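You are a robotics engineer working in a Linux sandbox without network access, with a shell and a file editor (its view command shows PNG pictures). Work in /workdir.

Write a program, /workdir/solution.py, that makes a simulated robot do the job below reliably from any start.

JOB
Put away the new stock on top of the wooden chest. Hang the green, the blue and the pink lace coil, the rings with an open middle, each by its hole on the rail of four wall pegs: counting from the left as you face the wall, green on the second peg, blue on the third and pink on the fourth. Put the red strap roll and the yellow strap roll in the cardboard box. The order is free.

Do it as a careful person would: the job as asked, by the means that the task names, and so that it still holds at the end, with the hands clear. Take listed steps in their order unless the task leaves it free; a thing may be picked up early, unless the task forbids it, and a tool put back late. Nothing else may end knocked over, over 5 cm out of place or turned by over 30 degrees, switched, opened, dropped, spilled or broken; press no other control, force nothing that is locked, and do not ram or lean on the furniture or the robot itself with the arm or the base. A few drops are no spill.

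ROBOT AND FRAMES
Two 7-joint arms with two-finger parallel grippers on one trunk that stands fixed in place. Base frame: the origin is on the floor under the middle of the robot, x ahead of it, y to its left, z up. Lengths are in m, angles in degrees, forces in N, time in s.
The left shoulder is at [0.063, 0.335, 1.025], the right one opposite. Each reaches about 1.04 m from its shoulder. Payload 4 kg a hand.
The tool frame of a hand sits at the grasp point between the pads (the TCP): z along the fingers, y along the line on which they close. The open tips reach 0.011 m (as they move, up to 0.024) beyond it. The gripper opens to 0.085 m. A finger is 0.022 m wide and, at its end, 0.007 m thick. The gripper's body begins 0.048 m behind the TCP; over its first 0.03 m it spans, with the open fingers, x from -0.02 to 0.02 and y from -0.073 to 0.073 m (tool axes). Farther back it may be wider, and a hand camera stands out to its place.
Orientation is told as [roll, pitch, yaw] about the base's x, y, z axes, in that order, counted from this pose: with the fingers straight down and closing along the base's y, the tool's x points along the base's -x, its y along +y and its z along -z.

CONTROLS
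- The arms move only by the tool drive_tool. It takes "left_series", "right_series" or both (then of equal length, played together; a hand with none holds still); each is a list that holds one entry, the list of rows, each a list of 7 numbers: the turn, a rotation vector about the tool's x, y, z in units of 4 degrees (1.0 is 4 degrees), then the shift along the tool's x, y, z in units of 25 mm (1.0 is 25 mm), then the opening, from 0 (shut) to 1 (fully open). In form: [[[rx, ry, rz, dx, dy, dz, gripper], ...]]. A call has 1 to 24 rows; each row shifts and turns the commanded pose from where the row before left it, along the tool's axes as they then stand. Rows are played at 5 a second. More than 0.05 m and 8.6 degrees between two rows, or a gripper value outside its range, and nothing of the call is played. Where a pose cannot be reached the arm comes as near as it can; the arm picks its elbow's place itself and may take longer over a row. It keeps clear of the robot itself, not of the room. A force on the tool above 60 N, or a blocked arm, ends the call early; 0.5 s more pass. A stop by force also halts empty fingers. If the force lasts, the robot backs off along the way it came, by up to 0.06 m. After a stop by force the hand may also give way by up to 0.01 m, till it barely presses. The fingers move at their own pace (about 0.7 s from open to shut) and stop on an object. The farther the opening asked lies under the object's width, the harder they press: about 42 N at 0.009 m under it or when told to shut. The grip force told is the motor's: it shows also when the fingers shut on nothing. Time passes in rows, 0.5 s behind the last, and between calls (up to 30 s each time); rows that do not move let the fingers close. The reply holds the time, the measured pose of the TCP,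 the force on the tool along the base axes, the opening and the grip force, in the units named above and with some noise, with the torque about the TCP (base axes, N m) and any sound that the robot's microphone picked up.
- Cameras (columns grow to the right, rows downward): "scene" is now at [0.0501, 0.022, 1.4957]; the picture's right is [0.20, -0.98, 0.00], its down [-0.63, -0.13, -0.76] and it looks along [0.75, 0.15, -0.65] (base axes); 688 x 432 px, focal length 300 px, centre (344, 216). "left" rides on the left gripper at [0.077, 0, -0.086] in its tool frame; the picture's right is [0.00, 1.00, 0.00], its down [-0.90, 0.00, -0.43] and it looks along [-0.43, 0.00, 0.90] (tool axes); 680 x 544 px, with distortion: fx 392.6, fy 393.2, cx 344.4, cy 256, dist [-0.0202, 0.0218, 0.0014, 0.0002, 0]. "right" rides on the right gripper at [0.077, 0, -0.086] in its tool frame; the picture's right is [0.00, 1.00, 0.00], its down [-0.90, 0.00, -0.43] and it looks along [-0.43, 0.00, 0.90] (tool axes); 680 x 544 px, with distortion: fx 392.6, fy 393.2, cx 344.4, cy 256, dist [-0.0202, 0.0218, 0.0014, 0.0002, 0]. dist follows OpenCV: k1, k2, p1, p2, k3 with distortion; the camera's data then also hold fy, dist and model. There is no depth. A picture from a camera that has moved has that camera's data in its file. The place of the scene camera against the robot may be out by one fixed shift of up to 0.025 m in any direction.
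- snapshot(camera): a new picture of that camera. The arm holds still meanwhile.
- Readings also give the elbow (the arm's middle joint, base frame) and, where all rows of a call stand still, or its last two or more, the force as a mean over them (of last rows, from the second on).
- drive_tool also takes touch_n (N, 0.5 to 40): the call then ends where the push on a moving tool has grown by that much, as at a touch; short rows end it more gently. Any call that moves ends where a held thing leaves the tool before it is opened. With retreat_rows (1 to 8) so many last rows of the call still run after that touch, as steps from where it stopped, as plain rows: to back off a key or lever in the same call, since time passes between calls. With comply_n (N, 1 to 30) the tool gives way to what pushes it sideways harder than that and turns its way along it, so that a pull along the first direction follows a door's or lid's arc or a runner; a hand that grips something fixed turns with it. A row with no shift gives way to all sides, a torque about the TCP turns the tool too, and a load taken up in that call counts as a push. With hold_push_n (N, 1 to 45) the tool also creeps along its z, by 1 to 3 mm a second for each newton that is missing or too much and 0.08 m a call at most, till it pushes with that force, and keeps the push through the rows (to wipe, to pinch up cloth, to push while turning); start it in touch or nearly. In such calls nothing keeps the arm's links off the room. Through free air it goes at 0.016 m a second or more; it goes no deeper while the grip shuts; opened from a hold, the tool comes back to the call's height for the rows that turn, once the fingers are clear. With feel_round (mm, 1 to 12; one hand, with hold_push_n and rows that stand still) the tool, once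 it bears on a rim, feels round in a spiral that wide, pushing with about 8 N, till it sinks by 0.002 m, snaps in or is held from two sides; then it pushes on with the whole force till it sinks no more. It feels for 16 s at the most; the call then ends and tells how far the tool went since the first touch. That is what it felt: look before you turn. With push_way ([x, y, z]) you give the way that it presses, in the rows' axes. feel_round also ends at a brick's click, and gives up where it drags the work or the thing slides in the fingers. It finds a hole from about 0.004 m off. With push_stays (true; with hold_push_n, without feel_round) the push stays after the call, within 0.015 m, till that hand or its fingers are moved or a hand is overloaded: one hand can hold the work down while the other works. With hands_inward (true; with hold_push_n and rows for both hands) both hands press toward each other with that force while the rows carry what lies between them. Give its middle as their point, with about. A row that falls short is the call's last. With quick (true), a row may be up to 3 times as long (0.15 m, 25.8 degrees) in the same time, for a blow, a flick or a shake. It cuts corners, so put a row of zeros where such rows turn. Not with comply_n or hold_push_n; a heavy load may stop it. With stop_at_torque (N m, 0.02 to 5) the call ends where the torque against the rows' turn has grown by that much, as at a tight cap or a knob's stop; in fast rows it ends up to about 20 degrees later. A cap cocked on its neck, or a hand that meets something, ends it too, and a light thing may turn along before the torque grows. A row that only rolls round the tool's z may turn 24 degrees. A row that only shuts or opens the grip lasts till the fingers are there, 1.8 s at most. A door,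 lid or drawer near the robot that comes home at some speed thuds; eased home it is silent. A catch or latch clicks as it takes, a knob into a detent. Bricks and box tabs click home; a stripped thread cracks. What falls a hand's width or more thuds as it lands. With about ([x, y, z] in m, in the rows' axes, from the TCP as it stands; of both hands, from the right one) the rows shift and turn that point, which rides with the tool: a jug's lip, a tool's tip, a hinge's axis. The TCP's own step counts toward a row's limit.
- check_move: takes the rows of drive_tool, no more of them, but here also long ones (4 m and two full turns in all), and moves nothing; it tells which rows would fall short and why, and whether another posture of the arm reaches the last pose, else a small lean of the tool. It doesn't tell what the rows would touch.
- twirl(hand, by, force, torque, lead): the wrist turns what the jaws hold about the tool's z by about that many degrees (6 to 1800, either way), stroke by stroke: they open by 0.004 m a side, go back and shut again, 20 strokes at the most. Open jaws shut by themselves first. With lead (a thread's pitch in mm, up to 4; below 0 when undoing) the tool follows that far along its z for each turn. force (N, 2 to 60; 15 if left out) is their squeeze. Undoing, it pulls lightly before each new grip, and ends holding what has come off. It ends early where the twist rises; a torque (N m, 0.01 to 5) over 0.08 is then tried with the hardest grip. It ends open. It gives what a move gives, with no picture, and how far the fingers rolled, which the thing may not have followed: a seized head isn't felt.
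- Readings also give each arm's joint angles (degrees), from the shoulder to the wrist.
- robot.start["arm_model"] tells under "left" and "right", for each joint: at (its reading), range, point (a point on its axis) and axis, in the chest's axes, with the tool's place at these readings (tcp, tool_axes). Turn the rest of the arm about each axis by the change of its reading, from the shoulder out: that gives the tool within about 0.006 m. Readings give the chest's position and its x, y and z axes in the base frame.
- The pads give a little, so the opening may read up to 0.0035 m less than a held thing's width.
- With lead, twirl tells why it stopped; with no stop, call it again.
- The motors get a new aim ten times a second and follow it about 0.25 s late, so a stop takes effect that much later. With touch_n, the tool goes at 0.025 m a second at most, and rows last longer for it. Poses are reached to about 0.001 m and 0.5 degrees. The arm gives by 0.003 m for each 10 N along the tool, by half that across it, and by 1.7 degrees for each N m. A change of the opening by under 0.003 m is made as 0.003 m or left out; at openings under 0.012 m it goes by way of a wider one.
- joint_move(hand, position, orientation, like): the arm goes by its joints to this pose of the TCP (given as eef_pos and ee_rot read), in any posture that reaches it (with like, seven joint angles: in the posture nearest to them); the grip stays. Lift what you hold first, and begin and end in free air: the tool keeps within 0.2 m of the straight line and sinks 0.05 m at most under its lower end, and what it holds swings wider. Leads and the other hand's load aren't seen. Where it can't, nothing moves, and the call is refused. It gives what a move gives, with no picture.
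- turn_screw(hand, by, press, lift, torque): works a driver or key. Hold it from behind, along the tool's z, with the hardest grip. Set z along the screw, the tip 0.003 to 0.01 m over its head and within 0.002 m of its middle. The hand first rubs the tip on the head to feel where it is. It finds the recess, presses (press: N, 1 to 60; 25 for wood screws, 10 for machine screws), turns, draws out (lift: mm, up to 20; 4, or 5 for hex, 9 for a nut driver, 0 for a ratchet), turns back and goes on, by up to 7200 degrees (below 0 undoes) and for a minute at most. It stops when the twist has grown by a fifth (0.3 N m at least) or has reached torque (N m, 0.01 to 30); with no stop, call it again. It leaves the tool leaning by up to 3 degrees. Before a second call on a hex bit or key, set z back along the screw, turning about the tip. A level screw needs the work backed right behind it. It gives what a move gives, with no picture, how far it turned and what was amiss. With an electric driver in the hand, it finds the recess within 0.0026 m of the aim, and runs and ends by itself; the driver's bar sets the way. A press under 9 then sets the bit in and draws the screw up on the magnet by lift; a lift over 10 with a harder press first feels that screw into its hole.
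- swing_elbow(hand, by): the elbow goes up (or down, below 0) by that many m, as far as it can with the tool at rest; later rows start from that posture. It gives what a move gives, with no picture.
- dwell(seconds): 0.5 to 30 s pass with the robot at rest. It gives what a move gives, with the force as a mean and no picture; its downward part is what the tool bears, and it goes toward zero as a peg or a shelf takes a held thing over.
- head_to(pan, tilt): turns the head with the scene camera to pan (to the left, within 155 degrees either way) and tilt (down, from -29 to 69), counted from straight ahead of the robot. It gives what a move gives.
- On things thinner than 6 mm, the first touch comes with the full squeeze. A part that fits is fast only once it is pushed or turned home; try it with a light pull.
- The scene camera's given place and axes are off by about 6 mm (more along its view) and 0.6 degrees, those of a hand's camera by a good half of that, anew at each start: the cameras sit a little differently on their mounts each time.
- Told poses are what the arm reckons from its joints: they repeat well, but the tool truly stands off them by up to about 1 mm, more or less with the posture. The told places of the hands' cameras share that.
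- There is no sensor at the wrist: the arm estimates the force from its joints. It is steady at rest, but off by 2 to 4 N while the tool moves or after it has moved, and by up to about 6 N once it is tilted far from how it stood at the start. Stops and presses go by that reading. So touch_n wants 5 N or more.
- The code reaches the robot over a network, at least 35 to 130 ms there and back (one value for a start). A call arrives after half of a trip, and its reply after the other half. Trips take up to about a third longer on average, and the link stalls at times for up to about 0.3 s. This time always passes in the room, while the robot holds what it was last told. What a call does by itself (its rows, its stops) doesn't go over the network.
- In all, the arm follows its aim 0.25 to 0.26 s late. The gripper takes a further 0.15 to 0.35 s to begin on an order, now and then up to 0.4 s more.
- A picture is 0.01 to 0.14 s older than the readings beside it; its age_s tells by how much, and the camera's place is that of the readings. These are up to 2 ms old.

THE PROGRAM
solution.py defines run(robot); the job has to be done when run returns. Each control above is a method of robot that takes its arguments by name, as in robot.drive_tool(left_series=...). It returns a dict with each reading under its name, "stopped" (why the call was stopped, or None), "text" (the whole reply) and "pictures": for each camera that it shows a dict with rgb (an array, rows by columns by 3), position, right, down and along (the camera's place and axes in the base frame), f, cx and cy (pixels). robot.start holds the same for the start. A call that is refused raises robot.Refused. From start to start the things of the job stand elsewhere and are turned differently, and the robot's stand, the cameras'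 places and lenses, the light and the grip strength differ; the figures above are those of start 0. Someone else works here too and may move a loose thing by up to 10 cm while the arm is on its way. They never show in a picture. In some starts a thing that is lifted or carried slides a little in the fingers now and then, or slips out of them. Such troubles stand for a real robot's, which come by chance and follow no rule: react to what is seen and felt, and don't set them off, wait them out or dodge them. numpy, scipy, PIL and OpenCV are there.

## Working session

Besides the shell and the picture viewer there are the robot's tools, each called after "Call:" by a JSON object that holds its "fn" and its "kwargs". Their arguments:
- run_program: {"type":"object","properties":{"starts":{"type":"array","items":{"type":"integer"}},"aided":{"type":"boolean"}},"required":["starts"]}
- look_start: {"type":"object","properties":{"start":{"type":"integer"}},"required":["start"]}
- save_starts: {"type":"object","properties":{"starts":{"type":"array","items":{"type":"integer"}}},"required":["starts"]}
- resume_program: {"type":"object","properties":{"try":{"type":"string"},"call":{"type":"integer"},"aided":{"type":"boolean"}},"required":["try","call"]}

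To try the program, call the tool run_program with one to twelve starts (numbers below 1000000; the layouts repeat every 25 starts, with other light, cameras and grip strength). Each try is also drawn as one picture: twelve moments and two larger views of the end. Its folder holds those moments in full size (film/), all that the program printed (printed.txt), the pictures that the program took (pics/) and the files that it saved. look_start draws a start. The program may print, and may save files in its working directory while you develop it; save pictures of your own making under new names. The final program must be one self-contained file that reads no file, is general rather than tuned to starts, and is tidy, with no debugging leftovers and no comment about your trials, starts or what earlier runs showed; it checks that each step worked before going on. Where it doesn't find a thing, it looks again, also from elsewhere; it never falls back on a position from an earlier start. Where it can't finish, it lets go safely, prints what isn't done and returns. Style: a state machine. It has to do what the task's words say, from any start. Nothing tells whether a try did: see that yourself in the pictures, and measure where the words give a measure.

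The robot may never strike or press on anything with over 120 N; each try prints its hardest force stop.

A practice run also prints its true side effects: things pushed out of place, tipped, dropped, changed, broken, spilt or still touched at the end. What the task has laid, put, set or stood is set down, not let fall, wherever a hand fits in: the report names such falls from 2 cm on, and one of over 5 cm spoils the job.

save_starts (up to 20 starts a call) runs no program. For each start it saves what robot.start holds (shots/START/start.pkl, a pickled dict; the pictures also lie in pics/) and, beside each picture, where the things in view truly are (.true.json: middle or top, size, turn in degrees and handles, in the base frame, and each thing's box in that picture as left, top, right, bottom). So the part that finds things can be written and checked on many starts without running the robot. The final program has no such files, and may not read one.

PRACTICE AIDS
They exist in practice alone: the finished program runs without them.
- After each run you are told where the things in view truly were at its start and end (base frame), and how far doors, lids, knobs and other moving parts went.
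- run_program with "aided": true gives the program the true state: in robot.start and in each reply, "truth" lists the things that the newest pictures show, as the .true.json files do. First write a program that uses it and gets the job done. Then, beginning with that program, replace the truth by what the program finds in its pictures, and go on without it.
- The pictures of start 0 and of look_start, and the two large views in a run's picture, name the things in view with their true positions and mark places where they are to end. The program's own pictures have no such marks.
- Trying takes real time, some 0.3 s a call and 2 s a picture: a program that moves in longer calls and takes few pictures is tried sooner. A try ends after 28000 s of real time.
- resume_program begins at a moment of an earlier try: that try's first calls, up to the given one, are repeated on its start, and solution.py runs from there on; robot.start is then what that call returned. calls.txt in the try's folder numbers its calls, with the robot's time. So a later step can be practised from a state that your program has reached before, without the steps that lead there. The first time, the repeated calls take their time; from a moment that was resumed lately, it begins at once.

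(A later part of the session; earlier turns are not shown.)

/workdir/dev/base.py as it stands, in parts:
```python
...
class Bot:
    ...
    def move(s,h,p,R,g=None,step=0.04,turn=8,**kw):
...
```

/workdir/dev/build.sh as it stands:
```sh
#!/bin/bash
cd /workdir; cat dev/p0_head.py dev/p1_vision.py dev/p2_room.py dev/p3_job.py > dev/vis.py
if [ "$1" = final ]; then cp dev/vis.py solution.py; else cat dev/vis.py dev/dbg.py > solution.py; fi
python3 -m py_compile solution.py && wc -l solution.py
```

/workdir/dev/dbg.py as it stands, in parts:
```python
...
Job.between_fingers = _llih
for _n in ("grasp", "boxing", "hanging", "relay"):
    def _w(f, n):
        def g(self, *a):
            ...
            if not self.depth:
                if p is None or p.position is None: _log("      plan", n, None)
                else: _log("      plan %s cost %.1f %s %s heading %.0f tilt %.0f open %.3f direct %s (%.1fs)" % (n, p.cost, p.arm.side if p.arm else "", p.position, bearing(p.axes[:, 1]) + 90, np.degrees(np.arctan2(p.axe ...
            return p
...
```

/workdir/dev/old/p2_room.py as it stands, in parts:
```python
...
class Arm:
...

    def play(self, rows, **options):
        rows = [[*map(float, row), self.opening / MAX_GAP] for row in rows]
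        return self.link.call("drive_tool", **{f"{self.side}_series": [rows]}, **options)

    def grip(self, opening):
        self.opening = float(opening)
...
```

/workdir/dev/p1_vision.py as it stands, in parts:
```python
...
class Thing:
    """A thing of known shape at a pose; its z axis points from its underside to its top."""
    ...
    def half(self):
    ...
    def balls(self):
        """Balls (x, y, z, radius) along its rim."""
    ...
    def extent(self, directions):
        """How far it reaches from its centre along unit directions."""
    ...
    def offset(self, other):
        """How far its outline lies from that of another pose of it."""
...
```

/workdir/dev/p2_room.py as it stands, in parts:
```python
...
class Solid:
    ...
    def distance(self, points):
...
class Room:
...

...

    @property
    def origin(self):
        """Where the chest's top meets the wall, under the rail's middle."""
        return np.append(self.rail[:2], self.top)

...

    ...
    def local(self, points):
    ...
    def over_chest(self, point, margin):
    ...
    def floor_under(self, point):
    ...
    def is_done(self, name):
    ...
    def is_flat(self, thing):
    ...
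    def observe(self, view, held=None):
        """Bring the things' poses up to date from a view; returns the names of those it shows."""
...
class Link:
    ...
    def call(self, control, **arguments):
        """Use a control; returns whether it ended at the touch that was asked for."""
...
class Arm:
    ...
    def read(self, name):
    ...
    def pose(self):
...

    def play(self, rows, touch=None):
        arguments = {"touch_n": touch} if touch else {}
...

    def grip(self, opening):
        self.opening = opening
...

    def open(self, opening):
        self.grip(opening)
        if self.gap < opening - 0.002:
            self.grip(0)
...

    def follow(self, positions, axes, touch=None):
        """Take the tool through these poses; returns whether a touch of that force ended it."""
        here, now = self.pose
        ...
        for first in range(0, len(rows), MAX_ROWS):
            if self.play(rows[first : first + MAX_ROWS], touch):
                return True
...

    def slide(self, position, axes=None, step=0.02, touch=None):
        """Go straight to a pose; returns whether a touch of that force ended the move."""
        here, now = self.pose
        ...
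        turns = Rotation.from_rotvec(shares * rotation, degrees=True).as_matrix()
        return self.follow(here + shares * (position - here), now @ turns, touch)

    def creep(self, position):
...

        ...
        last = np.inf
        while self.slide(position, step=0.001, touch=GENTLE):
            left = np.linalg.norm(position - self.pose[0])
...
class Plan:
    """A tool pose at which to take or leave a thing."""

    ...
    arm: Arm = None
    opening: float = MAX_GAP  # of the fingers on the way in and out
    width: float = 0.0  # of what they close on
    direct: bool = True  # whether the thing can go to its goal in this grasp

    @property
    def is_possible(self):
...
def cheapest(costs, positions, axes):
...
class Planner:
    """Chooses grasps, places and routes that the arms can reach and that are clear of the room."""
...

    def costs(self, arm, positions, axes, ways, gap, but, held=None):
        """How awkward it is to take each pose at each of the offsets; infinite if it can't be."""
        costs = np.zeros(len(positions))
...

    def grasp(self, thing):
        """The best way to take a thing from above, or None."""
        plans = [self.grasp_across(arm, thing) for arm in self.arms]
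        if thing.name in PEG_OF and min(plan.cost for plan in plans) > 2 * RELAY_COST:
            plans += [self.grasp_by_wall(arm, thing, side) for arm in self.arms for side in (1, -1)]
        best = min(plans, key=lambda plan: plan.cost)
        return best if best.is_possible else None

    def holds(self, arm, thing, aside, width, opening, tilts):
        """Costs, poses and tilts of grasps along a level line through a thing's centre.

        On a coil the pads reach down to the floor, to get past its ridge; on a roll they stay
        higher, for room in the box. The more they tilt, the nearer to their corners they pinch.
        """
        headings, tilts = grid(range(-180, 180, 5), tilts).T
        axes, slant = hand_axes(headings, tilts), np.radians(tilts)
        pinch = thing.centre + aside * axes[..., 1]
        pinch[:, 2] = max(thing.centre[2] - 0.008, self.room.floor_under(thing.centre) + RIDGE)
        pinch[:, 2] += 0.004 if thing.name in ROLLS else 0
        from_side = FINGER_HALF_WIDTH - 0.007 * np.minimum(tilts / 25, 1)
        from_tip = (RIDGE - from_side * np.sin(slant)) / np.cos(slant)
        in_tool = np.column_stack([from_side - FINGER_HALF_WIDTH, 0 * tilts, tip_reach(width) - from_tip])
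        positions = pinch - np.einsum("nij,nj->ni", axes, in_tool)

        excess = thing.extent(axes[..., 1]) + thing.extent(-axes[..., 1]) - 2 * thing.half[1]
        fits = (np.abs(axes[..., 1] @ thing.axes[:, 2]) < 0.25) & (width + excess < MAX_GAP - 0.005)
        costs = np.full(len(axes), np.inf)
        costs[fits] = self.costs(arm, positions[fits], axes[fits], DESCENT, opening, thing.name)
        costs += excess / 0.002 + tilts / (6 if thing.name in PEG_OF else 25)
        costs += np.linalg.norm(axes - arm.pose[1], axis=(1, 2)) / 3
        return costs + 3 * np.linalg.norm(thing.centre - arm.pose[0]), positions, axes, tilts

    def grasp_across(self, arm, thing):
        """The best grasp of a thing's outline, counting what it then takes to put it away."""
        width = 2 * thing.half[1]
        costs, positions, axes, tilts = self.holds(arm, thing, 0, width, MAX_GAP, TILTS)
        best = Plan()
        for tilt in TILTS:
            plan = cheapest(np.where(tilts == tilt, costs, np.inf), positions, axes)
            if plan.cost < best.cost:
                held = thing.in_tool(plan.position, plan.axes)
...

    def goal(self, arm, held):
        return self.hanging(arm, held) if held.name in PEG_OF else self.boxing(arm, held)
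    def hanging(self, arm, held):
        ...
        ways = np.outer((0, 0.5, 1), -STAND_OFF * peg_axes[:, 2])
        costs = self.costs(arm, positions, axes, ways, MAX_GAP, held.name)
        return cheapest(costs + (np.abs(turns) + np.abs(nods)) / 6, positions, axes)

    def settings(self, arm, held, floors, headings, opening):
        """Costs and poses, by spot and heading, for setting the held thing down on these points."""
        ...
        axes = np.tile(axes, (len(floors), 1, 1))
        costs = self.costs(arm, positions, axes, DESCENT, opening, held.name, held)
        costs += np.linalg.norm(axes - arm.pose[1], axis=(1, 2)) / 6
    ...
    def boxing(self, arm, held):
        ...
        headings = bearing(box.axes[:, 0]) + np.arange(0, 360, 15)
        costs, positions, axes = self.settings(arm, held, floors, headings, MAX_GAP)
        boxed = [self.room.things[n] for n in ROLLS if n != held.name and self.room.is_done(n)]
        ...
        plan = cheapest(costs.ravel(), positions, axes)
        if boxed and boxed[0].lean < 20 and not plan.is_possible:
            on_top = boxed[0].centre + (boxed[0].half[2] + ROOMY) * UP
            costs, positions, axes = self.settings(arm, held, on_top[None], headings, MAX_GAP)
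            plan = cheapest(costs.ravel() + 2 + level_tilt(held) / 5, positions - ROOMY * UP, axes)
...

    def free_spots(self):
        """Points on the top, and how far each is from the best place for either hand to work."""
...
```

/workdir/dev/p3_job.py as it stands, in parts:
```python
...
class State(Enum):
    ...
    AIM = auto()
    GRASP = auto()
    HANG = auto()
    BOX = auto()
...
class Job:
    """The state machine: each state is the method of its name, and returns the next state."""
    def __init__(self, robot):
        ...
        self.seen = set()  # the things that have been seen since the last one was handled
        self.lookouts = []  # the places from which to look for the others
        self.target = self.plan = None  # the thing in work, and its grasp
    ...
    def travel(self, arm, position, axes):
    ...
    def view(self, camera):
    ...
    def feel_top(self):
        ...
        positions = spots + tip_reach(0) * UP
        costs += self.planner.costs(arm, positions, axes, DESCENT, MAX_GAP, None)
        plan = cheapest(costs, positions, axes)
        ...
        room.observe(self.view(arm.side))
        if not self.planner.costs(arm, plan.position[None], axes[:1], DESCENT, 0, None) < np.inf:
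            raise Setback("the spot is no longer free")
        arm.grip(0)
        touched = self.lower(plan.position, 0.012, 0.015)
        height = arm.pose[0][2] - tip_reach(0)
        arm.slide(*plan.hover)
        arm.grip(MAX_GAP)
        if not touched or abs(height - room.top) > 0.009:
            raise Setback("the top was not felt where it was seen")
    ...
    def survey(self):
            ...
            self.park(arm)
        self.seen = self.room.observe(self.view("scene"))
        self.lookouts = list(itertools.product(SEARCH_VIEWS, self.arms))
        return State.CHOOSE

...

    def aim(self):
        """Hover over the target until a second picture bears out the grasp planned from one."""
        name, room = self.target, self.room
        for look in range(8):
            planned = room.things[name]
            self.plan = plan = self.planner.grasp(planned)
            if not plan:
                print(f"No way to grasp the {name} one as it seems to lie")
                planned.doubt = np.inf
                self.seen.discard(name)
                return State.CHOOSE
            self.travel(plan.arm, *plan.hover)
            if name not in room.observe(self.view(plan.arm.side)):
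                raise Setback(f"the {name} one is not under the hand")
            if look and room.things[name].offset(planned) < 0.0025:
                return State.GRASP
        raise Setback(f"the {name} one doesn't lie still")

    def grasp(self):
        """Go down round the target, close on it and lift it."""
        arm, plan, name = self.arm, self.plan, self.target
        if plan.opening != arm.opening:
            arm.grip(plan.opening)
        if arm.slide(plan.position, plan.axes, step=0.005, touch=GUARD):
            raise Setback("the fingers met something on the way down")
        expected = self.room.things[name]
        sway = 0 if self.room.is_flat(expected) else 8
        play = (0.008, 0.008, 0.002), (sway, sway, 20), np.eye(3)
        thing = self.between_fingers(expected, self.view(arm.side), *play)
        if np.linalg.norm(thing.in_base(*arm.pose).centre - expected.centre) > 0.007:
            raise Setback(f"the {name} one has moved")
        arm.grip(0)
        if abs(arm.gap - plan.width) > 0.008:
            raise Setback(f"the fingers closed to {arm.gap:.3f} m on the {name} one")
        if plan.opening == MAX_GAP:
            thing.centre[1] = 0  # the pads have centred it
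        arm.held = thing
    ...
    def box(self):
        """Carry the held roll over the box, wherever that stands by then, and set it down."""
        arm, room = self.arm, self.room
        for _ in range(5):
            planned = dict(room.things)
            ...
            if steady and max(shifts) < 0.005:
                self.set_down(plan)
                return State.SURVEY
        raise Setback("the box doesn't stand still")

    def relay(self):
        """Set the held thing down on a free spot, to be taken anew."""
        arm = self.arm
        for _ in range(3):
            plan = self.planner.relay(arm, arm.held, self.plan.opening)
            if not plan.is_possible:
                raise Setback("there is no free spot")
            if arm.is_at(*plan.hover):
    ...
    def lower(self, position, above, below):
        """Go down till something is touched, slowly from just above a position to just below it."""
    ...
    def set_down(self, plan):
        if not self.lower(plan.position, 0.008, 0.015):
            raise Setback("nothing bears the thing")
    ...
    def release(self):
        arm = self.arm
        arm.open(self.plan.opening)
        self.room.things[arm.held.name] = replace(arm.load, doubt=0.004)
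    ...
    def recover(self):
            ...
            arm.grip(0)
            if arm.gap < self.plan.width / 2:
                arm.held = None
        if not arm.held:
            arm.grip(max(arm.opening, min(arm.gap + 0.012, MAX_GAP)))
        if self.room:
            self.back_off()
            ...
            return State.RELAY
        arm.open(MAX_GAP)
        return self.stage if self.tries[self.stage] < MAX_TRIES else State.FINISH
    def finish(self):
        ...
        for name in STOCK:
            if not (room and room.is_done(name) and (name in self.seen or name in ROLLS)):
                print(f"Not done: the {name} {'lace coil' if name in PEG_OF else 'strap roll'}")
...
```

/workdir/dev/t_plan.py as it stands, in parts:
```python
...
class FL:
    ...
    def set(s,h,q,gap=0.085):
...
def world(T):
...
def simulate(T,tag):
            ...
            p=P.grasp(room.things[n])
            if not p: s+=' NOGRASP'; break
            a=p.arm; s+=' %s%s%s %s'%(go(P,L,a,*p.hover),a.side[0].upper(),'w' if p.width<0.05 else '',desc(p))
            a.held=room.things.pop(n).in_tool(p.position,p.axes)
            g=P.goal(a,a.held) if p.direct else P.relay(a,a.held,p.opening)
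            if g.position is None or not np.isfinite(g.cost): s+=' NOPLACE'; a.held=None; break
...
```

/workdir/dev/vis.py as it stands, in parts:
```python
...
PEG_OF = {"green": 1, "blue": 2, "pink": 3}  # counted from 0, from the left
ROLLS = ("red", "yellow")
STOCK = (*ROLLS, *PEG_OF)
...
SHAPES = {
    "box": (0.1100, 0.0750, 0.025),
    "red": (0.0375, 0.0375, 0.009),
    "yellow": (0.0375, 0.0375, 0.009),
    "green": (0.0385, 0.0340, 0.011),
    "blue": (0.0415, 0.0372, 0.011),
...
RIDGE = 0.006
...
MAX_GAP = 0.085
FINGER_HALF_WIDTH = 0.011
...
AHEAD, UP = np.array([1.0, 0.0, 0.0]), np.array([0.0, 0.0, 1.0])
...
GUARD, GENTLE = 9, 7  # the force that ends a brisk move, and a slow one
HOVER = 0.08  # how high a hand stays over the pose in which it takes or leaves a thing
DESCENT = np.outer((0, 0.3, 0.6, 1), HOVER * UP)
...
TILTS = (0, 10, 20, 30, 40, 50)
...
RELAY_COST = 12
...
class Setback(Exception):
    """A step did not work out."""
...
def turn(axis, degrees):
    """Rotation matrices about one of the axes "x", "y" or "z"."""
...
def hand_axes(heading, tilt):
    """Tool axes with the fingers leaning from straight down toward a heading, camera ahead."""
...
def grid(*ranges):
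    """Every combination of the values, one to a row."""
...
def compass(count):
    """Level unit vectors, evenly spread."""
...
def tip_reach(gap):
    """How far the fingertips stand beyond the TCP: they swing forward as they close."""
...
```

```bash
cd /workdir; cat > dev/t_map.py <<'E'
import sys; sys.path.insert(0,'/workdir/dev')
from t_plan import *
TT=pickle.load(open('dev/truths.pkl','rb'))
i=int(sys.argv[1]); name=sys.argv[2]; yaw=float(sys.argv[3]); T=TT[i]
room,L,arms,P=world(T)
for n in STOCK:
    if n!=name and len(sys.argv)<5: room.things.pop(n)
print('wall',room.origin,{k:v.centre[:2] for k,v in room.things.items()})
ys=np.arange(0.36,-0.37,-0.06)
print('     ',' '.join('%6.2f'%(y+room.origin[1]) for y in ys))
for x in (-0.043,-0.055,-0.07,-0.09,-0.12,-0.16,-0.2,-0.3,-0.42):
    row=[]
    for y in ys:
        t=Thing(name,room.point([x,y,SHAPES[name][2]]),turn('z',yaw)); room.things[name]=t
        if room.over_box(t.centre) or room.clearance(t.balls()+[0,0,0.02,0]*np.array(0),room.solids(name))<-0.001: row.append('   .  '); continue
        p=P.grasp(t)
        row.append('  --  ' if not p else '%s%s%s%3.0f'%(p.arm.side[0],'w' if p.width<0.05 else ' ',' ' if p.direct else 'R',np.degrees(np.arctan2(p.axes[2,0],-p.axes[2,2]))))
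    print('%5.3f'%x,' '.join(row),flush=True)
E
(python3 dev/t_map.py 0 pink 0 > /tmp/a.txt; python3 dev/t_map.py 0 pink 90 >> /tmp/a.txt;  python3 dev/t_map.py 0 red 0 >> /tmp/a.txt) & (python3 dev/t_map.py 1 green 90 > /tmp/b.txt; python3 dev/t_map.py 1 blue 45 >> /tmp/b.txt; python3 dev/t_map.py 1 red 0 >> /tmp/b.txt); wait; cat /tmp/a.txt /tmp/b.txt
```

```text
wall [ 1.   -0.04  0.86] {'box': array([0.773, 0.263]), 'pink': array([ 0.591, -0.234]), 'purple': array([ 0.755, -0.26 ])}
        0.32   0.26   0.20   0.14   0.08   0.02  -0.04  -0.10  -0.16  -0.22  -0.28  -0.34  -0.40
-0.043   --     --   l R 40 l R 50 l R 50 l R 50 r   50 r   50 r   50 r   40 r   40 r   40 r   40
-0.055 l R 40   --   l R 40 l R 40 l R 50 r   50 r   50 r   50 r   40 r   40 r   40 r   40 r   40
-0.070   --   l R 40 l R 40 l R 40 l R 40 r   50 r   50 r   40 r   40 r   40 r   40 r   40 r   40
-0.090    .     --     --   l R 40 r   50 r   50 r   40 r   40 r   40 r   40 r   30 r   30 r   30
-0.120    .      .   l R 30 l R 30 r   50 r   40 r   40 r   30 r   30 r   30 r   30 r   30 r   30
-0.160    .      .      .      .   r   40 r   40 r   30 r   30 r   30 r   20 r   20 r   20 r   20
-0.200    .      .      .      .   r   30 r   30 r   30 r   20 r   20    .      .   r   20 r   20
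-0.300    .      .      .      .   r   20 r   10 r   10 r    0 r    0    .      .   r    0 r    0
-0.420 l R  0 r   20 r   20 r   10 r    0 r    0 r    0 r    0 r    0 r    0 r    0 r    0 r    0
wall [ 1.   -0.04  0.86] {'box': array([0.773, 0.263]), 'pink': array([ 0.591, -0.234]), 'purple': array([ 0.755, -0.26 ])}
        0.32   0.26   0.20   0.14   0.08   0.02  -0.04  -0.10  -0.16  -0.22  -0.28  -0.34  -0.40
-0.043   --     --     --     --     --     --     --     --     --     --     --     --     --  
-0.055   --     --     --     --     --     --     --     --     --     --     --     --     --  
-0.070   --     --     --     --     --     --     --   r   50 r   50   --     --     --     --  
-0.090    .     --     --     --   l R 50 r   50 r   50 r   50 r   50 r   50 r   50 r   50 r   50
-0.120    .      .     --     --   r   50 r   50 r   40 r   40 r   40 r   40 r   40 r   40 r   40
-0.160    .      .      .     --   r   40 r   40 r   40 r   30 r   30 r   30 r   30 r   30 r   30
-0.200    .      .      .      .   r   40 r   30 r   30 r   30 r   20    .      .   r   20 r   20
-0.300    .      .      .      .   r   20 r   20 r   10 r    0 r    0    .      .   r    0 r    0
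-0.420 r   30 r   20 r   20 r   10 r    0 r    0 r    0 r    0 r    0 r    0 r    0 r    0 r    0
wall [ 1.   -0.04  0.86] {'box': array([0.773, 0.263]), 'red': array([0.902, 0.023]), 'purple': array([ 0.755, -0.26 ])}
        0.32   0.26   0.20   0.14   0.08   0.02  -0.04  -0.10  -0.16  -0.22  -0.28  -0.34  -0.40
-0.043 l   40 l   40 l   40 l   50 l   50 l   50 r R 50 r R 50 r R 50 r R 50 r R 50 r R 50 r R 50
-0.055 l   40 l   40 l   40 l   40 l   50 l   50 r R 50 r R 50 r R 50 r R 40 r R 40 r R 40 r R 40
-0.070   --   l   40 l   40 l   40 l   40 l   50 l   50 r R 50 r R 40 r R 40 r R 40 r R 40 r R 40
-0.090    .     --   l   40 l   40 l   40 l   40 l   50 l   50 r R 40 r R 40 r R 40 r R 40 r R 40
-0.120    .      .   l   30 l   30 l   40 l   40 l   40 l   50 l   50 r R 30 r R 30 r R 30 r R 30
-0.160    .      .      .   l   30 l   30 l   30 l   40 l   40 l   50 l   50 r R 20 r R 20 r R 20
-0.200    .      .      .      .   l   20 l   30 l   30 l   40 l   40    .      .   r R 20 r R 20
-0.300    .      .      .      .   l   20 l   20 l   20 l   20 l   30 l   30    .   l   50 r R  0
-0.420 l   20 l   20 l   20 l   20 l   20 l   20 l   20 l   20 l   20 l   20 l   30 l   30 l   40
wall [0.9  0.01 0.86] {'box': array([0.603, 0.345]), 'green': array([0.493, 0.204]), 'purple': array([ 0.7  , -0.133])}
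        0.37   0.31   0.25   0.19   0.13   0.07   0.01  -0.05  -0.11  -0.17  -0.23  -0.29  -0.35
-0.043 l   40 l   40 l   40 l   40 l   40 l   40 l   40 l   40 r   40 r   40 r   40 r   40 r   40
-0.055 l   40 l   40 l   40 l   40 l   40 l   40 l   40 r   40 r   40 r   40 r   40 r   40 r   40
-0.070 l   30 l   30 l   30 l   40 l   30 l   30 l   30 r   30 r   30 r   40 r   30 r   30 r   30
-0.090 l   20 l   20 l   30 l   20 l   20 l   30 l   30 r   30 r   30 r   20 r   30 r   20 r   20
-0.120 l   10 l   10 l   20 l   20 l   20 l   30 l   30 r   30 r   20 r   20 r   30 r   20 r   10
-0.160    .      .   l   10 l   10 l   10 l   20 l   20 r   20    .      .   r   10 r   10 r    0
-0.200    .      .      .   l    0 l    0 l   10 l   10 r   10    .      .   r    0 r    0 r    0
-0.300    .      .      .   l    0 l    0 l    0 l    0 l    0 r    0 r    0 r    0 r    0 r    0
-0.420    .      .      .   l    0 l    0 l    0 l    0 l    0 l    0 l    0 r    0 r    0 r    0
wall [0.9  0.01 0.86] {'box': array([0.603, 0.345]), 'blue': array([0.513, 0.051]), 'purple': array([ 0.7  , -0.133])}
        0.37   0.31   0.25   0.19   0.13   0.07   0.01  -0.05  -0.11  -0.17  -0.23  -0.29  -0.35
-0.043 l   40 l   40 l   40 l   40 l   40 r   40 r   40 r   40 r   40 r   40 r   40 r   40 r   40
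-0.055 l   40 l   40 l   40 l   40 l   40 r   40 r   40 r   40 r   40 r   40 r   40 r   40 r   40
-0.070 l   30 l   30 l   30 l   30 l   30 r   40 r   30 r   30 r   30 r   30 r   30 r   30 r   30
-0.090 l   20 l   20 l   30 l   20 l   30 l   30 r   30 r   30 r   20 r   20 r   30 r   20 r   20
-0.120 l   10 l   20 l   20 l   20 l   20 l   20 r   30 r   20 r   20 r   20 r   20 r   10 r   10
-0.160    .      .   l   10 l   10 l   10 l   20 r   20 r   10    .      .   r   10 r   10 r    0
-0.200    .      .      .   l    0 l    0 l   10 r   10 r   10    .      .   r    0 r    0 r    0
-0.300    .      .      .   l    0 l    0 r    0 r    0 r    0 r    0 r    0 r    0 r    0 r    0
-0.420    .      .      .   r    0 r    0 r    0 r    0 r    0 r    0 r    0 r    0 r    0 r    0
wall [0.9  0.01 0.86] {'box': array([0.603, 0.345]), 'red': array([0.831, 0.169]), 'purple': array([ 0.7  , -0.133])}
        0.37   0.31   0.25   0.19   0.13   0.07   0.01  -0.05  -0.11  -0.17  -0.23  -0.29  -0.35
-0.043 l   40 l   40 l   40 l   40 l   40 l   40 l   40 l   40 r   40 r   40 r   40 r   40 r   40
-0.055 l   40 l   40 l   40 l   40 l   40 l   40 l   40 l   40 l   40 r   40 r   40 r   40 r   40
-0.070 l   30 l   30 l   30 l   30 l   30 l   40 l   30 l   40 l   40 r   40 r   40 r   40 r   40
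-0.090 l   20 l   20 l   30 l   20 l   30 l   30 l   30 l   30 l   40 l   40 r   40 r   40 r   40
-0.120 l   10 l   10 l   20 l   20 l   20 l   30 l   30 l   30 l   30 l   40 r   40 r   40 r   40
-0.160    .      .   l   10 l   10 l   10 l   20 l   20 l   20    .      .   l   40 r   40 r   40
-0.200    .      .      .   l    0 l    0 l   10 l   10 l   20    .      .   l   30 l   40 r   30
-0.300    .      .      .   l    0 l    0 l    0 l    0 l    0 l   10 l   20 l   20 l   30 l   40
-0.420    .      .      .   l    0 l    0 l    0 l    0 l    0 l    0 l    0 l   10 l   30 l   40
```

```bash
cd /workdir; for r in 28 31 35 36; do grep "^==" runs/017_start$r/log.txt | awk '{printf "%s:%s ",$2,$5}'; echo; done; python3 dev/lg.py 017_start28 145 200 -v | cut -c1-170;  python3 dev/lg.py 017_start28 62 82 -v | cut -c1-190 | grep -v "green\|blue\|pink\|purple"
```

```text
FIND_CHEST:0 FIND_PEGS:10 FEEL_TOP:19 SURVEY:27 CHOOSE:29 AIM:29 GRASP:33 BOX:37 SURVEY:44 CHOOSE:46 AIM:46 GRASP:50 RELAY:54 SURVEY:61 CHOOSE:63 AIM:63 GRASP:67 BOX:71 SURVEY:78 CHOOSE:80 AIM:80 GRASP:84 HANG:88 SURVEY:97 CHOOSE:99 AIM:99 GRASP:103 HANG:107 SURVEY:116 CHOOSE:119 AIM:119 GRASP:123 HANG:127 SURVEY:135 CHOOSE:137 SEARCH:137 CHOOSE:139 SEARCH:139 CHOOSE:142 SEARCH:142 CHOOSE:145 SEARCH:145 CHOOSE:148 FINISH:148 
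FIND_CHEST:0 FIND_PEGS:10 FEEL_TOP:19 SURVEY:27 CHOOSE:29 AIM:29 GRASP:33 BOX:37 SURVEY:45 CHOOSE:47 AIM:47 GRASP:51 BOX:55 SURVEY:62 CHOOSE:65 AIM:65 GRASP:69 HANG:73 SURVEY:84 CHOOSE:86 AIM:86 GRASP:90 HANG:94 SURVEY:103 CHOOSE:105 AIM:105 GRASP:109 HANG:113 SURVEY:121 CHOOSE:123 SEARCH:123 CHOOSE:125 FINISH:125 
FIND_CHEST:0 FIND_PEGS:10 FEEL_TOP:19 SURVEY:27 CHOOSE:29 AIM:29 GRASP:33 BOX:37 SURVEY:44 CHOOSE:46 AIM:46 GRASP:50 BOX:54 SURVEY:62 CHOOSE:64 AIM:64 GRASP:68 HANG:72 SURVEY:81 CHOOSE:83 AIM:83 GRASP:87 HANG:91 SURVEY:100 CHOOSE:103 AIM:103 GRASP:107 HANG:111 SURVEY:119 CHOOSE:121 SEARCH:121 CHOOSE:123 SEARCH:123 CHOOSE:126 SEARCH:126 CHOOSE:129 SEARCH:129 CHOOSE:132 FINISH:132 
FIND_CHEST:0 FIND_PEGS:10 FEEL_TOP:19 SURVEY:27 CHOOSE:30 AIM:30 GRASP:34 RECOVER:36 SURVEY:39 CHOOSE:41 AIM:41 GRASP:45 BOX:49 SURVEY:58 CHOOSE:60 AIM:60 GRASP:64 RELAY:68 SURVEY:75 CHOOSE:77 AIM:77 GRASP:81 BOX:85 SURVEY:92 CHOOSE:94 AIM:94 GRASP:98 HANG:102 SURVEY:113 CHOOSE:115 AIM:115 GRASP:119 HANG:123 SURVEY:132 CHOOSE:134 AIM:134 GRASP:138 HANG:142 SURVEY:150 CHOOSE:152 FINISH:152 
 #145 snapshot {'camera': 'left'}
 seen box [0.8405 0.347 0.8832] yaw 0 lean 0 mf 0.2 dbt 4.3 (kept) | true [0.84, 0.347, 0.885] yaw 0 tilt 0 err [ 0.5 -0. -1.8]
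 seen yellow [0.8425 0.3632 0.8899] yaw 165 lean 2 mf 0.0 dbt 4.0 (kept) | true [0.843, 0.362, 0.891] yaw 151 tilt 0 err [-0.5 1.2 -1.1]
 seen purple [ 0.8013 -0.1428 0.8652] yaw 180 lean 0 mf 0.3 dbt 6.7 (kept) | true [0.935, -0.069, 1.145] yaw 6 tilt 96 err [-133.7 -73.8 -279.8]
== CHOOSE pink call 145
== SEARCH pink call 145
 #146 317.6 drive l p [0.3308, 0.3312, 1.1007] rpy [0.0, 10.0, 179.8] q [20, -14, 15, 108, 4, 74, -5] F [-0.8, 0.9, -0.1] gap 0.0852
 #147 320.9 drive r p [0.738, -0.1877, 1.1627] rpy [-0.1, 44.8, -167.8] q [11, 22, 0, 73, -1, 39, 1] F [-0.8, -1.8, 0.7] gap 0.0852
 #148 snapshot {'camera': 'right'}
 seen pink [ 0.9302 -0.2317 1.1433] yaw 63 lean 82 mf 0.0 dbt 4.0 (kept) | true [0.929, -0.23, 1.144] yaw 9 tilt 81 err [ 1.2 -1.7 -0.7]
 seen purple [ 0.8003 -0.143 0.8653] yaw 180 lean 0 mf 0.3 dbt 5.4 * | true [0.8, -0.143, 0.866] yaw 78 tilt 0 err [ 0.3 0. -0.7]
== CHOOSE pink call 148
== FINISH pink call 148
 #149 325.0 drive r p [0.3287, -0.329, 1.0995] rpy [0.0, 10.1, 179.8] q [7, -13, 5, 109, 1, 74, -2] F [-0.7, 0.3, 0.1] gap 0.0852
 #62 133.0 drive r p [0.3295, -0.3284, 1.1013] rpy [0.0, 9.9, 179.9] q [-3, -13, -2, 108, 0, 74, 1] F [1.0, 0.0, -0.2] gap 0.0852
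 #63 snapshot {'camera': 'scene'}
 seen box [0.8403 0.3476 0.8833] yaw 0 lean 0 mf 0.1 dbt 4.3 (kept) | true [0.84, 0.347, 0.885] yaw 0 tilt 0 err [ 0.3 0.6 -1.7]
 seen red [0.8425 0.3624 0.8736] yaw 18 lean 6 mf 0.0 dbt 4.0 (kept) | true [0.844, 0.362, 0.873] yaw 39 tilt 0 err [-1.5 0.4 0.6]
 seen yellow [0.7718 0.0406 0.8686] yaw 20 lean 0 mf 0.0 dbt 4.0 (kept) | true [0.772, 0.041, 0.869] yaw 165 tilt 0 err [-0.2 -0.4 -0.4]
== CHOOSE yellow call 63
== AIM yellow call 63
 plan grasp cost 11.9 left [0.7728 0.0403 0.8815] heading -15 tilt 30 open 0.085 direct True (0.9s)
 #64 139.6 drive l p [0.7733, 0.0412, 0.9614] rpy [-0.1, 29.8, 164.8] q [21, 48, -4, 56, 10, 46, -14] F [-1.5, 0.7, 0.9] gap 0.0852
 #65 snapshot {'camera': 'left'}
 seen yellow [0.7725 0.0418 0.8684] yaw 0 lean 0 mf 0.5 dbt 3.6 * | true [0.772, 0.041, 0.869] yaw 165 tilt 0 err [ 0.5 0.8 -0.6]
 plan grasp cost 10.3 left [0.7735 0.0415 0.8815] heading -15 tilt 30 open 0.085 direct True (0.7s)
 #66 142.4 drive l p [0.7731, 0.041, 0.9615] rpy [-0.2, 30.3, 165.2] q [22, 47, -4, 57, 11, 45, -15] F [-0.5, 1.1, 0.5] gap 0.0852
 #67 snapshot {'camera': 'left'}
 seen yellow [0.7726 0.0414 0.8683] yaw 0 lean 0 mf 0.5 dbt 3.5 * | true [0.772, 0.041, 0.869] yaw 165 tilt 0 err [ 0.6 0.4 -0.7]
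== GRASP yellow call 67
 #68 147.1 drive l p [0.7732, 0.0407, 0.8811] rpy [0.2, 30.0, 165.1] q [22, 52, -3, 63, 11, 35, -16] F [-0.1, 0.6, 2.4] gap 0.0852
 #69 snapshot {'camera': 'left'}
 in hand [-0.0077 -0.0005 0.0108] level tilt 30 yaw 163 | true [0.772, 0.041, 0.869] yaw 165 tilt 0 err [ 0.1 0.5 -1.1]
 #70 149.1 drive l p [0.7731, 0.0407, 0.8812] rpy [0.2, 29.9, 165.1] q [22, 52, -3, 62, 11, 35, -16] F [-0.1, 0.6, 2.3] gap 0.0748
 #71 150.7 drive l p [0.7735, 0.0417, 0.9608] rpy [0.2, 29.9, 165.1] q [21, 48, -4, 56, 10, 46, -13] F [-0.3, 1.3, 0.8] gap 0.0748
== BOX yellow call 71
 plan boxing cost 8.7 [0.8436 0.3618 0.9049] heading -30 tilt 30 open 0.085 direct True (0.2s)
 #72 153.4 drive l p [0.8449, 0.3607, 0.9853] rpy [0.2, 30.2, 150.5] q [-15, 56, -21, 36, 0, 63, 36] F [0.0, 0.8, 0.4] gap 0.0748
 #73 snapshot {'camera': 'left'}
 in hand [-0.0082 -0.0004 0.0107] level tilt 28 yaw 164 | true [0.844, 0.362, 0.973] yaw 151 tilt 0 err [-0.4 -0.2 -1.1]
 seen box [0.8405 0.347 0.8832] yaw 0 lean 0 mf 0.2 dbt 4.3 * | true [0.84, 0.347, 0.885] yaw 0 tilt 0 err [ 0.5 -0. -1.8]
 #74 157.9 drive l p [0.8431, 0.362, 0.9137] rpy [-0.1, 30.0, 150.3] q [-16, 58, -21, 46, 0, 52, 38] F [-0.3, 1.2, 1.3] gap 0.0748
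 #75 162.0 drive l p [0.8438, 0.362, 0.9032] rpy [0.2, 30.1, 150.4] q [-17, 59, -21, 46, 0, 51, 39] F [-0.2, 1.9, 3.3] gap 0.0748 stopped in row 18 (left hand): the force on the tool changed
 #76 164.3 drive l p [0.8438, 0.3621, 0.9033] rpy [0.1, 30.2, 150.4] q [-17, 59, -21, 47, 0, 51, 39] F [-0.3, 1.9, 3.3] gap 0.0748 stopped in row 9 (left hand): the force on the tool changed
 #77 165.8 drive l p [0.8438, 0.3621, 0.9033] rpy [0.1, 30.2, 150.4] q [-17, 59, -21, 47, 0, 51, 39] F [-0.3, 1.9, 2.4] gap 0.0852
 #78 167.4 drive l p [0.843, 0.3612, 0.9834] rpy [-0.2, 29.7, 150.2] q [-15, 56, -20, 37, 0, 63, 36] F [0.1, 1.7, 0.6] gap 0.0852
== SURVEY yellow call 78
 #79 171.2 drive l p [0.3302, 0.3299, 1.1002] rpy [0.1, 10.4, -179.7] q [-15, -13, -10, 108, -3, 74, 5] F [0.2, 0.1, 0.5] gap 0.0852
 #80 snapshot {'camera': 'scene'}
 seen box [0.8405 0.347 0.8832] yaw 0 lean 0 mf 0.2 dbt 4.3 (kept) | true [0.84, 0.347, 0.885] yaw 0 tilt 0 err [ 0.5 -0. -1.8]
 seen yellow [0.8425 0.3632 0.8899] yaw 165 lean 2 mf 0.0 dbt 4.0 (kept) | true [0.843, 0.362, 0.891] yaw 151 tilt 0 err [-0.5 1.2 -1.1]
== CHOOSE yellow call 80
 plan grasp cost 2.5 left [0.6439 0.1371 0.8761] heading -15 tilt 0 open 0.085 direct True (0.4s)
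 #81 176.6 drive l p [0.6425, 0.1372, 0.954] rpy [-0.1, -0.5, 164.9] q [12, 47, -15, 52, 11, 81, -9] F [-1.1, 1.0, -0.5] gap 0.0852
 #82 snapshot {'camera': 'left'}
 plan grasp cost 1.7 left [0.6429 0.1371 0.8761] heading -10 tilt 0 open 0.085 direct True (0.2s)
```

```bash
cd /workdir/dev; mkdir -p old/v5; cp p?_*.py old/v5/; python3 - <<'E'
def sub(f,a,b):
    s=open(f).read(); assert s.count(a)==1,(f,a,s.count(a)); open(f,'w').write(s.replace(a,b))
def cut(f,a,b,new):
    s=open(f).read(); i=s.index(a); j=s.index(b,i); open(f,'w').write(s[:i]+new+s[j:])
f='p2_room.py'
sub(f,'''    opening: float = MAX_GAP  # of the fingers on the way in and out
    width: float = 0.0  # of what they close on
    direct: bool = True  # whether the thing can go to its goal in this grasp
''','''    direct: bool = True  # whether the thing can go to its goal in this grasp
    pull: np.ndarray = None  # how to slide the thing, if it is dragged instead
''')
cut(f,'    def costs(self, arm, positions, axes, ways, gap, but, held=None):','        """How awkward','    def costs(self, arm, positions, axes, ways, but=None, held=None, gap=MAX_GAP):\n')
cut(f,'    def grasp(self, thing):','    def goal(self, arm, held):','''    def grasp(self, thing):
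        """The best way to take a thing from above."""
        return min((self.grasp_by(arm, thing) for arm in self.arms), key=lambda plan: plan.cost)

    def grasp_by(self, arm, thing):
        """An arm's best grasp of a thing, counting what it then takes to put it away."""
        costs, positions, axes, tilts = self.holds(arm, thing)
        best = Plan()
        for tilt in TILTS:
            plan = cheapest(np.where(tilts == tilt, costs, np.inf), positions, axes)
            if plan.cost < best.cost:
                held = thing.in_tool(plan.position, plan.axes)
                onward = self.goal(arm, held).cost if thing.lean < 20 else np.inf
                plan.cost += min(onward, RELAY_COST)
                if plan.cost < best.cost:
                    best = replace(plan, arm=arm, direct=onward < RELAY_COST)
        return best

    def holds(self, arm, thing):
        """Costs, poses and tilts of grasps along a level line through a thing's centre.

        On a coil the pads reach down to the floor, to get past its ridge; on a roll they stay
        higher, for room in the box. The more they tilt, the nearer to their corners they pinch.
        """
        headings, tilts = grid(range(-180, 180, 5), TILTS).T
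        axes, slant, width = hand_axes(headings, tilts), np.radians(tilts), 2 * thing.half[1]
        height = max(thing.centre[2] - 0.008, self.room.floor_under(thing.centre) + RIDGE)
        pinch = np.append(thing.centre[:2], height + (0.004 if thing.name in ROLLS else 0))
        aside = 0.007 * np.minimum(tilts / 25, 1)
        from_tip = (RIDGE - (FINGER_HALF_WIDTH - aside) * np.sin(slant)) / np.cos(slant)
        in_tool = np.column_stack([-aside, 0 * aside, tip_reach(width) - from_tip])
        positions = pinch - np.einsum("nij,nj->ni", axes, in_tool)

        span = thing.extent(axes[..., 1]) + thing.extent(-axes[..., 1])
        fits = (np.abs(axes[..., 1] @ thing.axes[:, 2]) < 0.25) & (span < MAX_GAP - 0.005)
        costs = np.full(len(axes), np.inf)
        costs[fits] = self.costs(arm, positions[fits], axes[fits], DESCENT, thing.name)
        costs += (span - width) / 0.002 + tilts / (6 if thing.name in PEG_OF else 25)
        costs += np.linalg.norm(axes - arm.pose[1], axis=(1, 2)) / 3
        return costs + 3 * np.linalg.norm(thing.centre - arm.pose[0]), positions, axes, tilts

    def drag(self, thing):
        """The best way to slide a hemmed-in thing into the open, with shut fingers on its middle."""
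        room, name = self.room, thing.name
        pulls = np.concatenate([length * compass(12) for length in (0.04, 0.08, 0.12)])
        shifts = np.insert(np.linspace(0 * pulls, pulls, 7), 3, 0, axis=-1)
        margins = room.clearance(thing.balls() + shifts[:, :, None], room.solids(but=name))
        pulls = pulls[margins.min(axis=0) > min(margins[0, 0], 0) - 0.002]

        headings, tilts = grid(range(-180, 180, 15), TILTS).T
        axes = hand_axes(headings, tilts)
        tips = np.outer(np.minimum(tilts / 25, 1), [-FINGER_HALF_WIDTH, 0, 0]) + tip_reach(0) * UP
        spot = thing.centre + thing.half[2] * (UP if name in ROLLS else -UP)
        positions = spot - np.einsum("nij,nj->ni", axes, tips)
        for pull in pulls[np.argsort(self.spot_costs(thing.centre + pulls, but=name))][:8]:
            ways = np.concatenate([DESCENT, [pull / 2], DESCENT + pull])
            plans = []
            for arm in self.arms:
                costs = self.costs(arm, positions, axes, ways, name, gap=0) + tilts / 10
                plans.append(replace(cheapest(costs, positions, axes), arm=arm, pull=pull))
            if best := min(plans, key=lambda plan: plan.cost):
                return best
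        return Plan()

''')
sub(f,'''    @property
    def is_possible(self):
        return np.isfinite(self.cost)
''','''    def __bool__(self):
        return bool(self.cost < np.inf)
''')
sub(f,'''    """A tool pose at which to take or leave a thing."""''','''    """A tool pose at which to take or leave a thing; false if there is none."""''')
sub(f,'ways, MAX_GAP, held.name)','ways, held.name)')
sub(f,'def settings(self, arm, held, floors, headings, opening):','def settings(self, arm, held, floors, headings):')
sub(f,'DESCENT, opening, held.name, held)','DESCENT, held.name, held)')
sub(f,'floors, headings, MAX_GAP)','floors, headings)')
sub(f,'on_top[None], headings, MAX_GAP)','on_top[None], headings)')
sub(f,'and not plan.is_possible:','and not plan:')
cut(f,'    def free_spots(self):','        askew =','''    def spot_costs(self, spots, but=None):
        """How far points are from the best place for either hand to work, and how hemmed in."""
        costs = 12 * np.hypot(self.room.local(spots)[:, 0] + 0.33, spots[:, 1] / 2)
        for solid in self.room.solids(but):
            costs += np.maximum(0.1 - solid.distance(spots), 0) * 80
        return costs + [0 if self.room.over_chest(spot, margin=-0.06) else np.inf for spot in spots]

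    def free_spots(self):
        """The best points on the top, with their costs."""
        spots = self.room.point(grid(np.arange(-0.38, -0.19, 0.03), np.arange(-0.3, 0.31, 0.03), [0]))
        spots = spots[[not self.room.over_box(spot) for spot in spots]]
        costs = self.spot_costs(spots + 0.01 * UP)
        order = np.argsort(costs)[:40]
        return spots[order], costs[order]

    def relay(self, arm, held):
        """The pose that sets the held thing down on a free spot."""
        spots, spot_costs = self.free_spots()
        costs, positions, axes = self.settings(arm, held, spots, np.arange(-180, 180, 15))
''')
cut(f,'    def play(self, rows, touch=None):','    def grip(','''    def play(self, rows, **options):
        options[f"{self.side}_series"] = [np.insert(rows, 6, self.opening / MAX_GAP, 1).tolist()]
        return self.link.call("drive_tool", **options)

''')
sub(f,'''    def open(self, opening):
        self.grip(opening)
        if self.gap < opening - 0.002:''','''    def open(self):
        self.grip(MAX_GAP)
        if self.gap < MAX_GAP - 0.002:''')
sub(f,'''def follow(self, positions, axes, touch=None):
        """Take the tool through these poses; returns whether a touch of that force ended it."""''','''def follow(self, positions, axes, **options):
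        """Take the tool through these poses; returns whether a touch ended the move."""''')
sub(f,'MAX_ROWS], touch):','MAX_ROWS], **options):')
sub(f,'''def slide(self, position, axes=None, step=0.02, touch=None):
        """Go straight to a pose; returns whether a touch of that force ended the move."""''','''def slide(self, position, axes=None, step=0.02, **options):
        """Go straight to a pose; returns whether a touch ended the move."""''')
sub(f,'now @ turns, touch)','now @ turns, **options)')
sub(f,'touch=GENTLE','touch_n=GENTLE')

f='p3_job.py'
s=open(f).read().replace('touch=','touch_n=').replace('not plan.is_possible','not plan'); open(f,'w').write(s)
sub(f,'    GRASP = auto()\n','    DRAG = auto()\n    GRASP = auto()\n')
sub(f,'''        self.lookouts = []''','''        self.boxed = set()  # the rolls that have been seen to lie in the box
        self.lookouts = []''')
sub(f,'costs(arm, positions, axes, DESCENT, MAX_GAP, None)','costs(arm, positions, axes, DESCENT)')
sub(f,'if not self.planner.costs(arm, plan.position[None], axes[:1], DESCENT, 0, None) < np.inf:','if np.isinf(self.planner.costs(arm, plan.position[None], axes[:1], DESCENT, gap=0)[0]):')
sub(f,'''        arm.slide(*plan.hover)
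        arm.grip(MAX_GAP)
''','''        arm.slide(*plan.hover)
        arm.open()
''')
sub(f,'''        self.seen = self.room.observe(self.view("scene"))
''','''        self.seen = self.room.observe(self.view("scene"))
        self.seen |= set(filter(self.room.is_done, self.boxed))  # the box may hide them
''')
cut(f,'    def aim(self):','        if arm.slide(plan.position, plan.axes','''    def aim(self):
        """Hover over the target until a second picture bears out the plan made from one."""
        name, room = self.target, self.room
        for look in range(8):
            planned = room.things[name]
            self.plan = plan = self.planner.grasp(planned) or self.planner.drag(planned)
            if not plan:
                print(f"No way to take the {name} one as it seems to lie")
                planned.doubt = np.inf
                self.seen.discard(name)
                return State.CHOOSE
            self.travel(plan.arm, *plan.hover)
            if name not in room.observe(self.view(plan.arm.side)):
                raise Setback(f"the {name} one is not under the hand")
            if room.is_done(name):
                return State.CHOOSE
            if look and room.things[name].offset(planned) < 0.0025:
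                return State.GRASP if plan.pull is None else State.DRAG
        raise Setback(f"the {name} one doesn't lie still")

    def drag(self):
        """Press lightly on the target's middle and slide it to where it can be grasped."""
        arm, plan = self.arm, self.plan
        arm.grip(0)
        if not self.lower(plan.position, above=0.03, below=0.008):
            raise Setback(f"the {self.target} one was not felt")
        down = (-UP @ plan.axes).tolist()
        arm.slide(arm.pose[0] + plan.pull, step=0.005, hold_push_n=GENTLE, push_way=down)
        arm.slide(arm.pose[0] + HOVER * UP)
        arm.open()
        return State.SURVEY

    def grasp(self):
        """Go down round the target, close on it and lift it."""
        arm, plan, name = self.arm, self.plan, self.target
''')
sub(f,'abs(arm.gap - plan.width) > 0.008','abs(arm.gap - 2 * thing.half[1]) > 0.008')
sub(f,'''        if plan.opening == MAX_GAP:
            thing.centre[1] = 0''','''        thing.centre[1] = 0''')
sub(f,'''                self.set_down(plan)
                return State.SURVEY
        raise Setback("the box doesn't stand still")
''','''                break
        else:
            raise Setback("the box doesn't stand still")
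        self.set_down(plan)
        if name not in room.observe(self.view(arm.side)) or not room.is_done(name):
            raise Setback(f"the {name} roll is not seen in the box")
        self.boxed.add(name)
        return State.SURVEY
''')
sub(f,'''        arm, room = self.arm, self.room
        for _ in range(5):''','''        arm, room, name = self.arm, self.room, self.target
        for _ in range(5):''')
sub(f,'self.planner.relay(arm, arm.held, self.plan.opening)','self.planner.relay(arm, arm.held)')
sub(f,'arm.open(self.plan.opening)','arm.open()')
sub(f,'arm.open(MAX_GAP)','arm.open()')
sub(f,'''            if arm.gap < self.plan.width / 2:
                arm.held = None
        if not arm.held:
            arm.grip(max(arm.opening, min(arm.gap + 0.012, MAX_GAP)))
''','''            if arm.gap < arm.held.half[1]:
                arm.held = None
        if not arm.held and arm.gap > 0.005:  # let go of whatever is caught
            arm.grip(max(arm.opening, min(arm.gap + 0.012, MAX_GAP)))
''')
sub(f,'if not (room and room.is_done(name) and (name in self.seen or name in ROLLS)):','if not (name in self.seen and room.is_done(name)):')
sub(f,'self.lower(plan.position, 0.012, 0.015)','self.lower(plan.position, above=0.012, below=0.015)')
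sub(f,'self.lower(plan.position, 0.008, 0.015)','self.lower(plan.position, above=0.008, below=0.015)')

f='dbg.py'
sub(f,'("grasp", "boxing", "hanging", "relay")','("grasp", "drag", "boxing", "hanging", "relay")')
sub(f,'if p is None or p.position is None:','if not p:')
sub(f,'open %.3f direct','pull %s direct'); sub(f,'p.opening,','p.pull,')
f='t_plan.py'
sub(f,"'w' if p.width<0.05 else ''","''"); sub(f,'P.relay(a,a.held,p.opening)','P.relay(a,a.held)')
f='t_map.py'
sub(f,"p=P.grasp(t)","p=P.grasp(t) or P.drag(t)"); sub(f,"'w' if p.width<0.05 else ' '","' ' if p.pull is None else 'D'")
E
cd ..; dev/build.sh; (python3 dev/t_map.py 0 pink 90 1 > /tmp/a.txt) & (python3 dev/t_map.py 0 red 0 1 > /tmp/b.txt); wait; cat /tmp/a.txt /tmp/b.txt
```

```text
1645 solution.py
wall [ 1.   -0.04  0.86] {'box': array([0.773, 0.263]), 'red': array([0.902, 0.023]), 'yellow': array([ 0.924, -0.106]), 'green': array([0.582, 0.129]), 'blue': array([ 0.66, -0.05]), 'pink': array([ 0.591, -0.234]), 'purple': array([ 0.755, -0.26 ])}
        0.32   0.26   0.20   0.14   0.08   0.02  -0.04  -0.10  -0.16  -0.22  -0.28  -0.34  -0.40
-0.043 lD  40 lD  40 lD  40 lD  50 lD  50    .      .      .      .   rD  40 rD  40 rD  40 rD  40
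-0.055 lD  40 lD  40 lD  40 lD  40    .      .      .      .      .   rD  40 rD  40 rD  40 rD  40
-0.070   --   lD  40 lD  40 lD  40    .      .      .      .      .   rD  40 rD  40 rD  40 rD  40
-0.090    .   lD  40 lD  40 lD  40    .      .      .      .      .   r   50 r   50 r   50 r   50
-0.120    .      .   lD  40 lD  40    .      .      .      .      .   r   40 r   40 r   40 r   40
-0.160    .      .      .   lD  30 l R 30    .   r   40 r   40 r   30 r   30 r   30 r   30 r   30
-0.200    .      .      .      .   r   40 r   30 r   30 r   30 r   20    .      .   r   20 r   20
-0.300    .      .      .      .   r   20    .      .      .   r    0    .      .   r    0 r    0
-0.420 r   30 r   20    .      .      .   r    0 r    0 r    0 r    0 r    0 r    0 r    0 r    0
wall [ 1.   -0.04  0.86] {'box': array([0.773, 0.263]), 'red': array([0.902, 0.023]), 'yellow': array([ 0.924, -0.106]), 'green': array([0.582, 0.129]), 'blue': array([ 0.66, -0.05]), 'pink': array([ 0.591, -0.234]), 'purple': array([ 0.755, -0.26 ])}
        0.32   0.26   0.20   0.14   0.08   0.02  -0.04  -0.10  -0.16  -0.22  -0.28  -0.34  -0.40
-0.043 l   40 l   40 l   40 l   50 l   50 l   50    .      .      .   r R 50 r R 50 r R 50 r R 50
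-0.055 l   40 l   40 l   40 l   40 l   50 l   50    .      .      .   r R 40 r R 40 r R 40 r R 40
-0.070 lD  40 l   40 l   40 l   40 l   40 l   50    .      .      .   r R 40 r R 40 r R 40 r R 40
-0.090    .   lD  40 l   40 l   40 l   40 l   40    .      .      .   r R 40 r R 40 r R 40 r R 40
-0.120    .      .   l   30 l   30 l   40 l   40 l   40    .      .   r R 30 r R 30 r R 30 r R 30
-0.160    .      .      .   l   30 l   30 l   30 l   40 l   40 l   50 l   50 r R 20 r R 20 r R 20
-0.200    .      .      .      .   l   20 l   30 l   30 l   40 l   40    .      .   r R 20 r R 20
-0.300    .      .      .      .   l   20 l   20    .      .   l   30 l   30    .   l   50 r R  0
-0.420 l   20 l   20    .      .      .   l   20 l   20 l   20    .      .      .   l   30 l   40
```

```bash
cd /workdir/dev; python3 - <<'E'
def sub(f,a,b):
    s=open(f).read(); assert s.count(a)==1,(f,a,s.count(a)); open(f,'w').write(s.replace(a,b))
f='p3_job.py'
sub(f,'''        down = (-UP @ plan.axes).tolist()
        arm.slide(arm.pose[0] + plan.pull, step=0.005, hold_push_n=GENTLE, push_way=down)
''','''        if self.target in ROLLS:
            down = (-UP @ plan.axes).tolist()
            arm.slide(arm.pose[0] + plan.pull, step=0.005, hold_push_n=GENTLE, push_way=down)
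        else:
            arm.slide(arm.pose[0] + 0.002 * UP)
            arm.slide(arm.pose[0] + plan.pull, step=0.005, touch_n=GUARD)
''')
sub(f,'''"""Press lightly on the target's middle and slide it to where it can be grasped."""''','''"""Slide the target to where it can be grasped: a roll by its top, a coil by its hole."""''')
sub('p2_room.py','''        room, name = self.room, thing.name
        pulls =''','''        room, name = self.room, thing.name
        if not room.is_flat(thing):
            return Plan()
        pulls =''')
E
cat > sab_drag.py <<'E'

# ===== sabotage: first a drag of each thing, then tilted grasps of the coils
_g, _d = Planner.grasp, Planner.drag
_DRAGGED = set(); _ALL = TILTS
def _sg(self, thing):
    global TILTS
    if thing.name not in _DRAGGED: return Plan()
    TILTS = {"green": (30,), "blue": (40,), "pink": (50,)}.get(thing.name, _ALL) if _JOB[0].tries[thing.name] < 4 else _ALL
    try: return _g(self, thing)
    finally: TILTS = _ALL
def _sd(self, thing):
    global TILTS
    TILTS = {"blue": (30,), "pink": (50,)}.get(thing.name, _ALL)
    try: return _d(self, thing)
    finally: TILTS = _ALL
Planner.grasp, Planner.drag = _sg, _sd
_jd = Job.drag
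def _sjd(self):
    _JOB[0] = self; _DRAGGED.add(self.target); return _jd(self)
Job.drag = _sjd
E
./build.sh; cat sab_drag.py >> ../solution.py
```

```text
1651 solution.py
```

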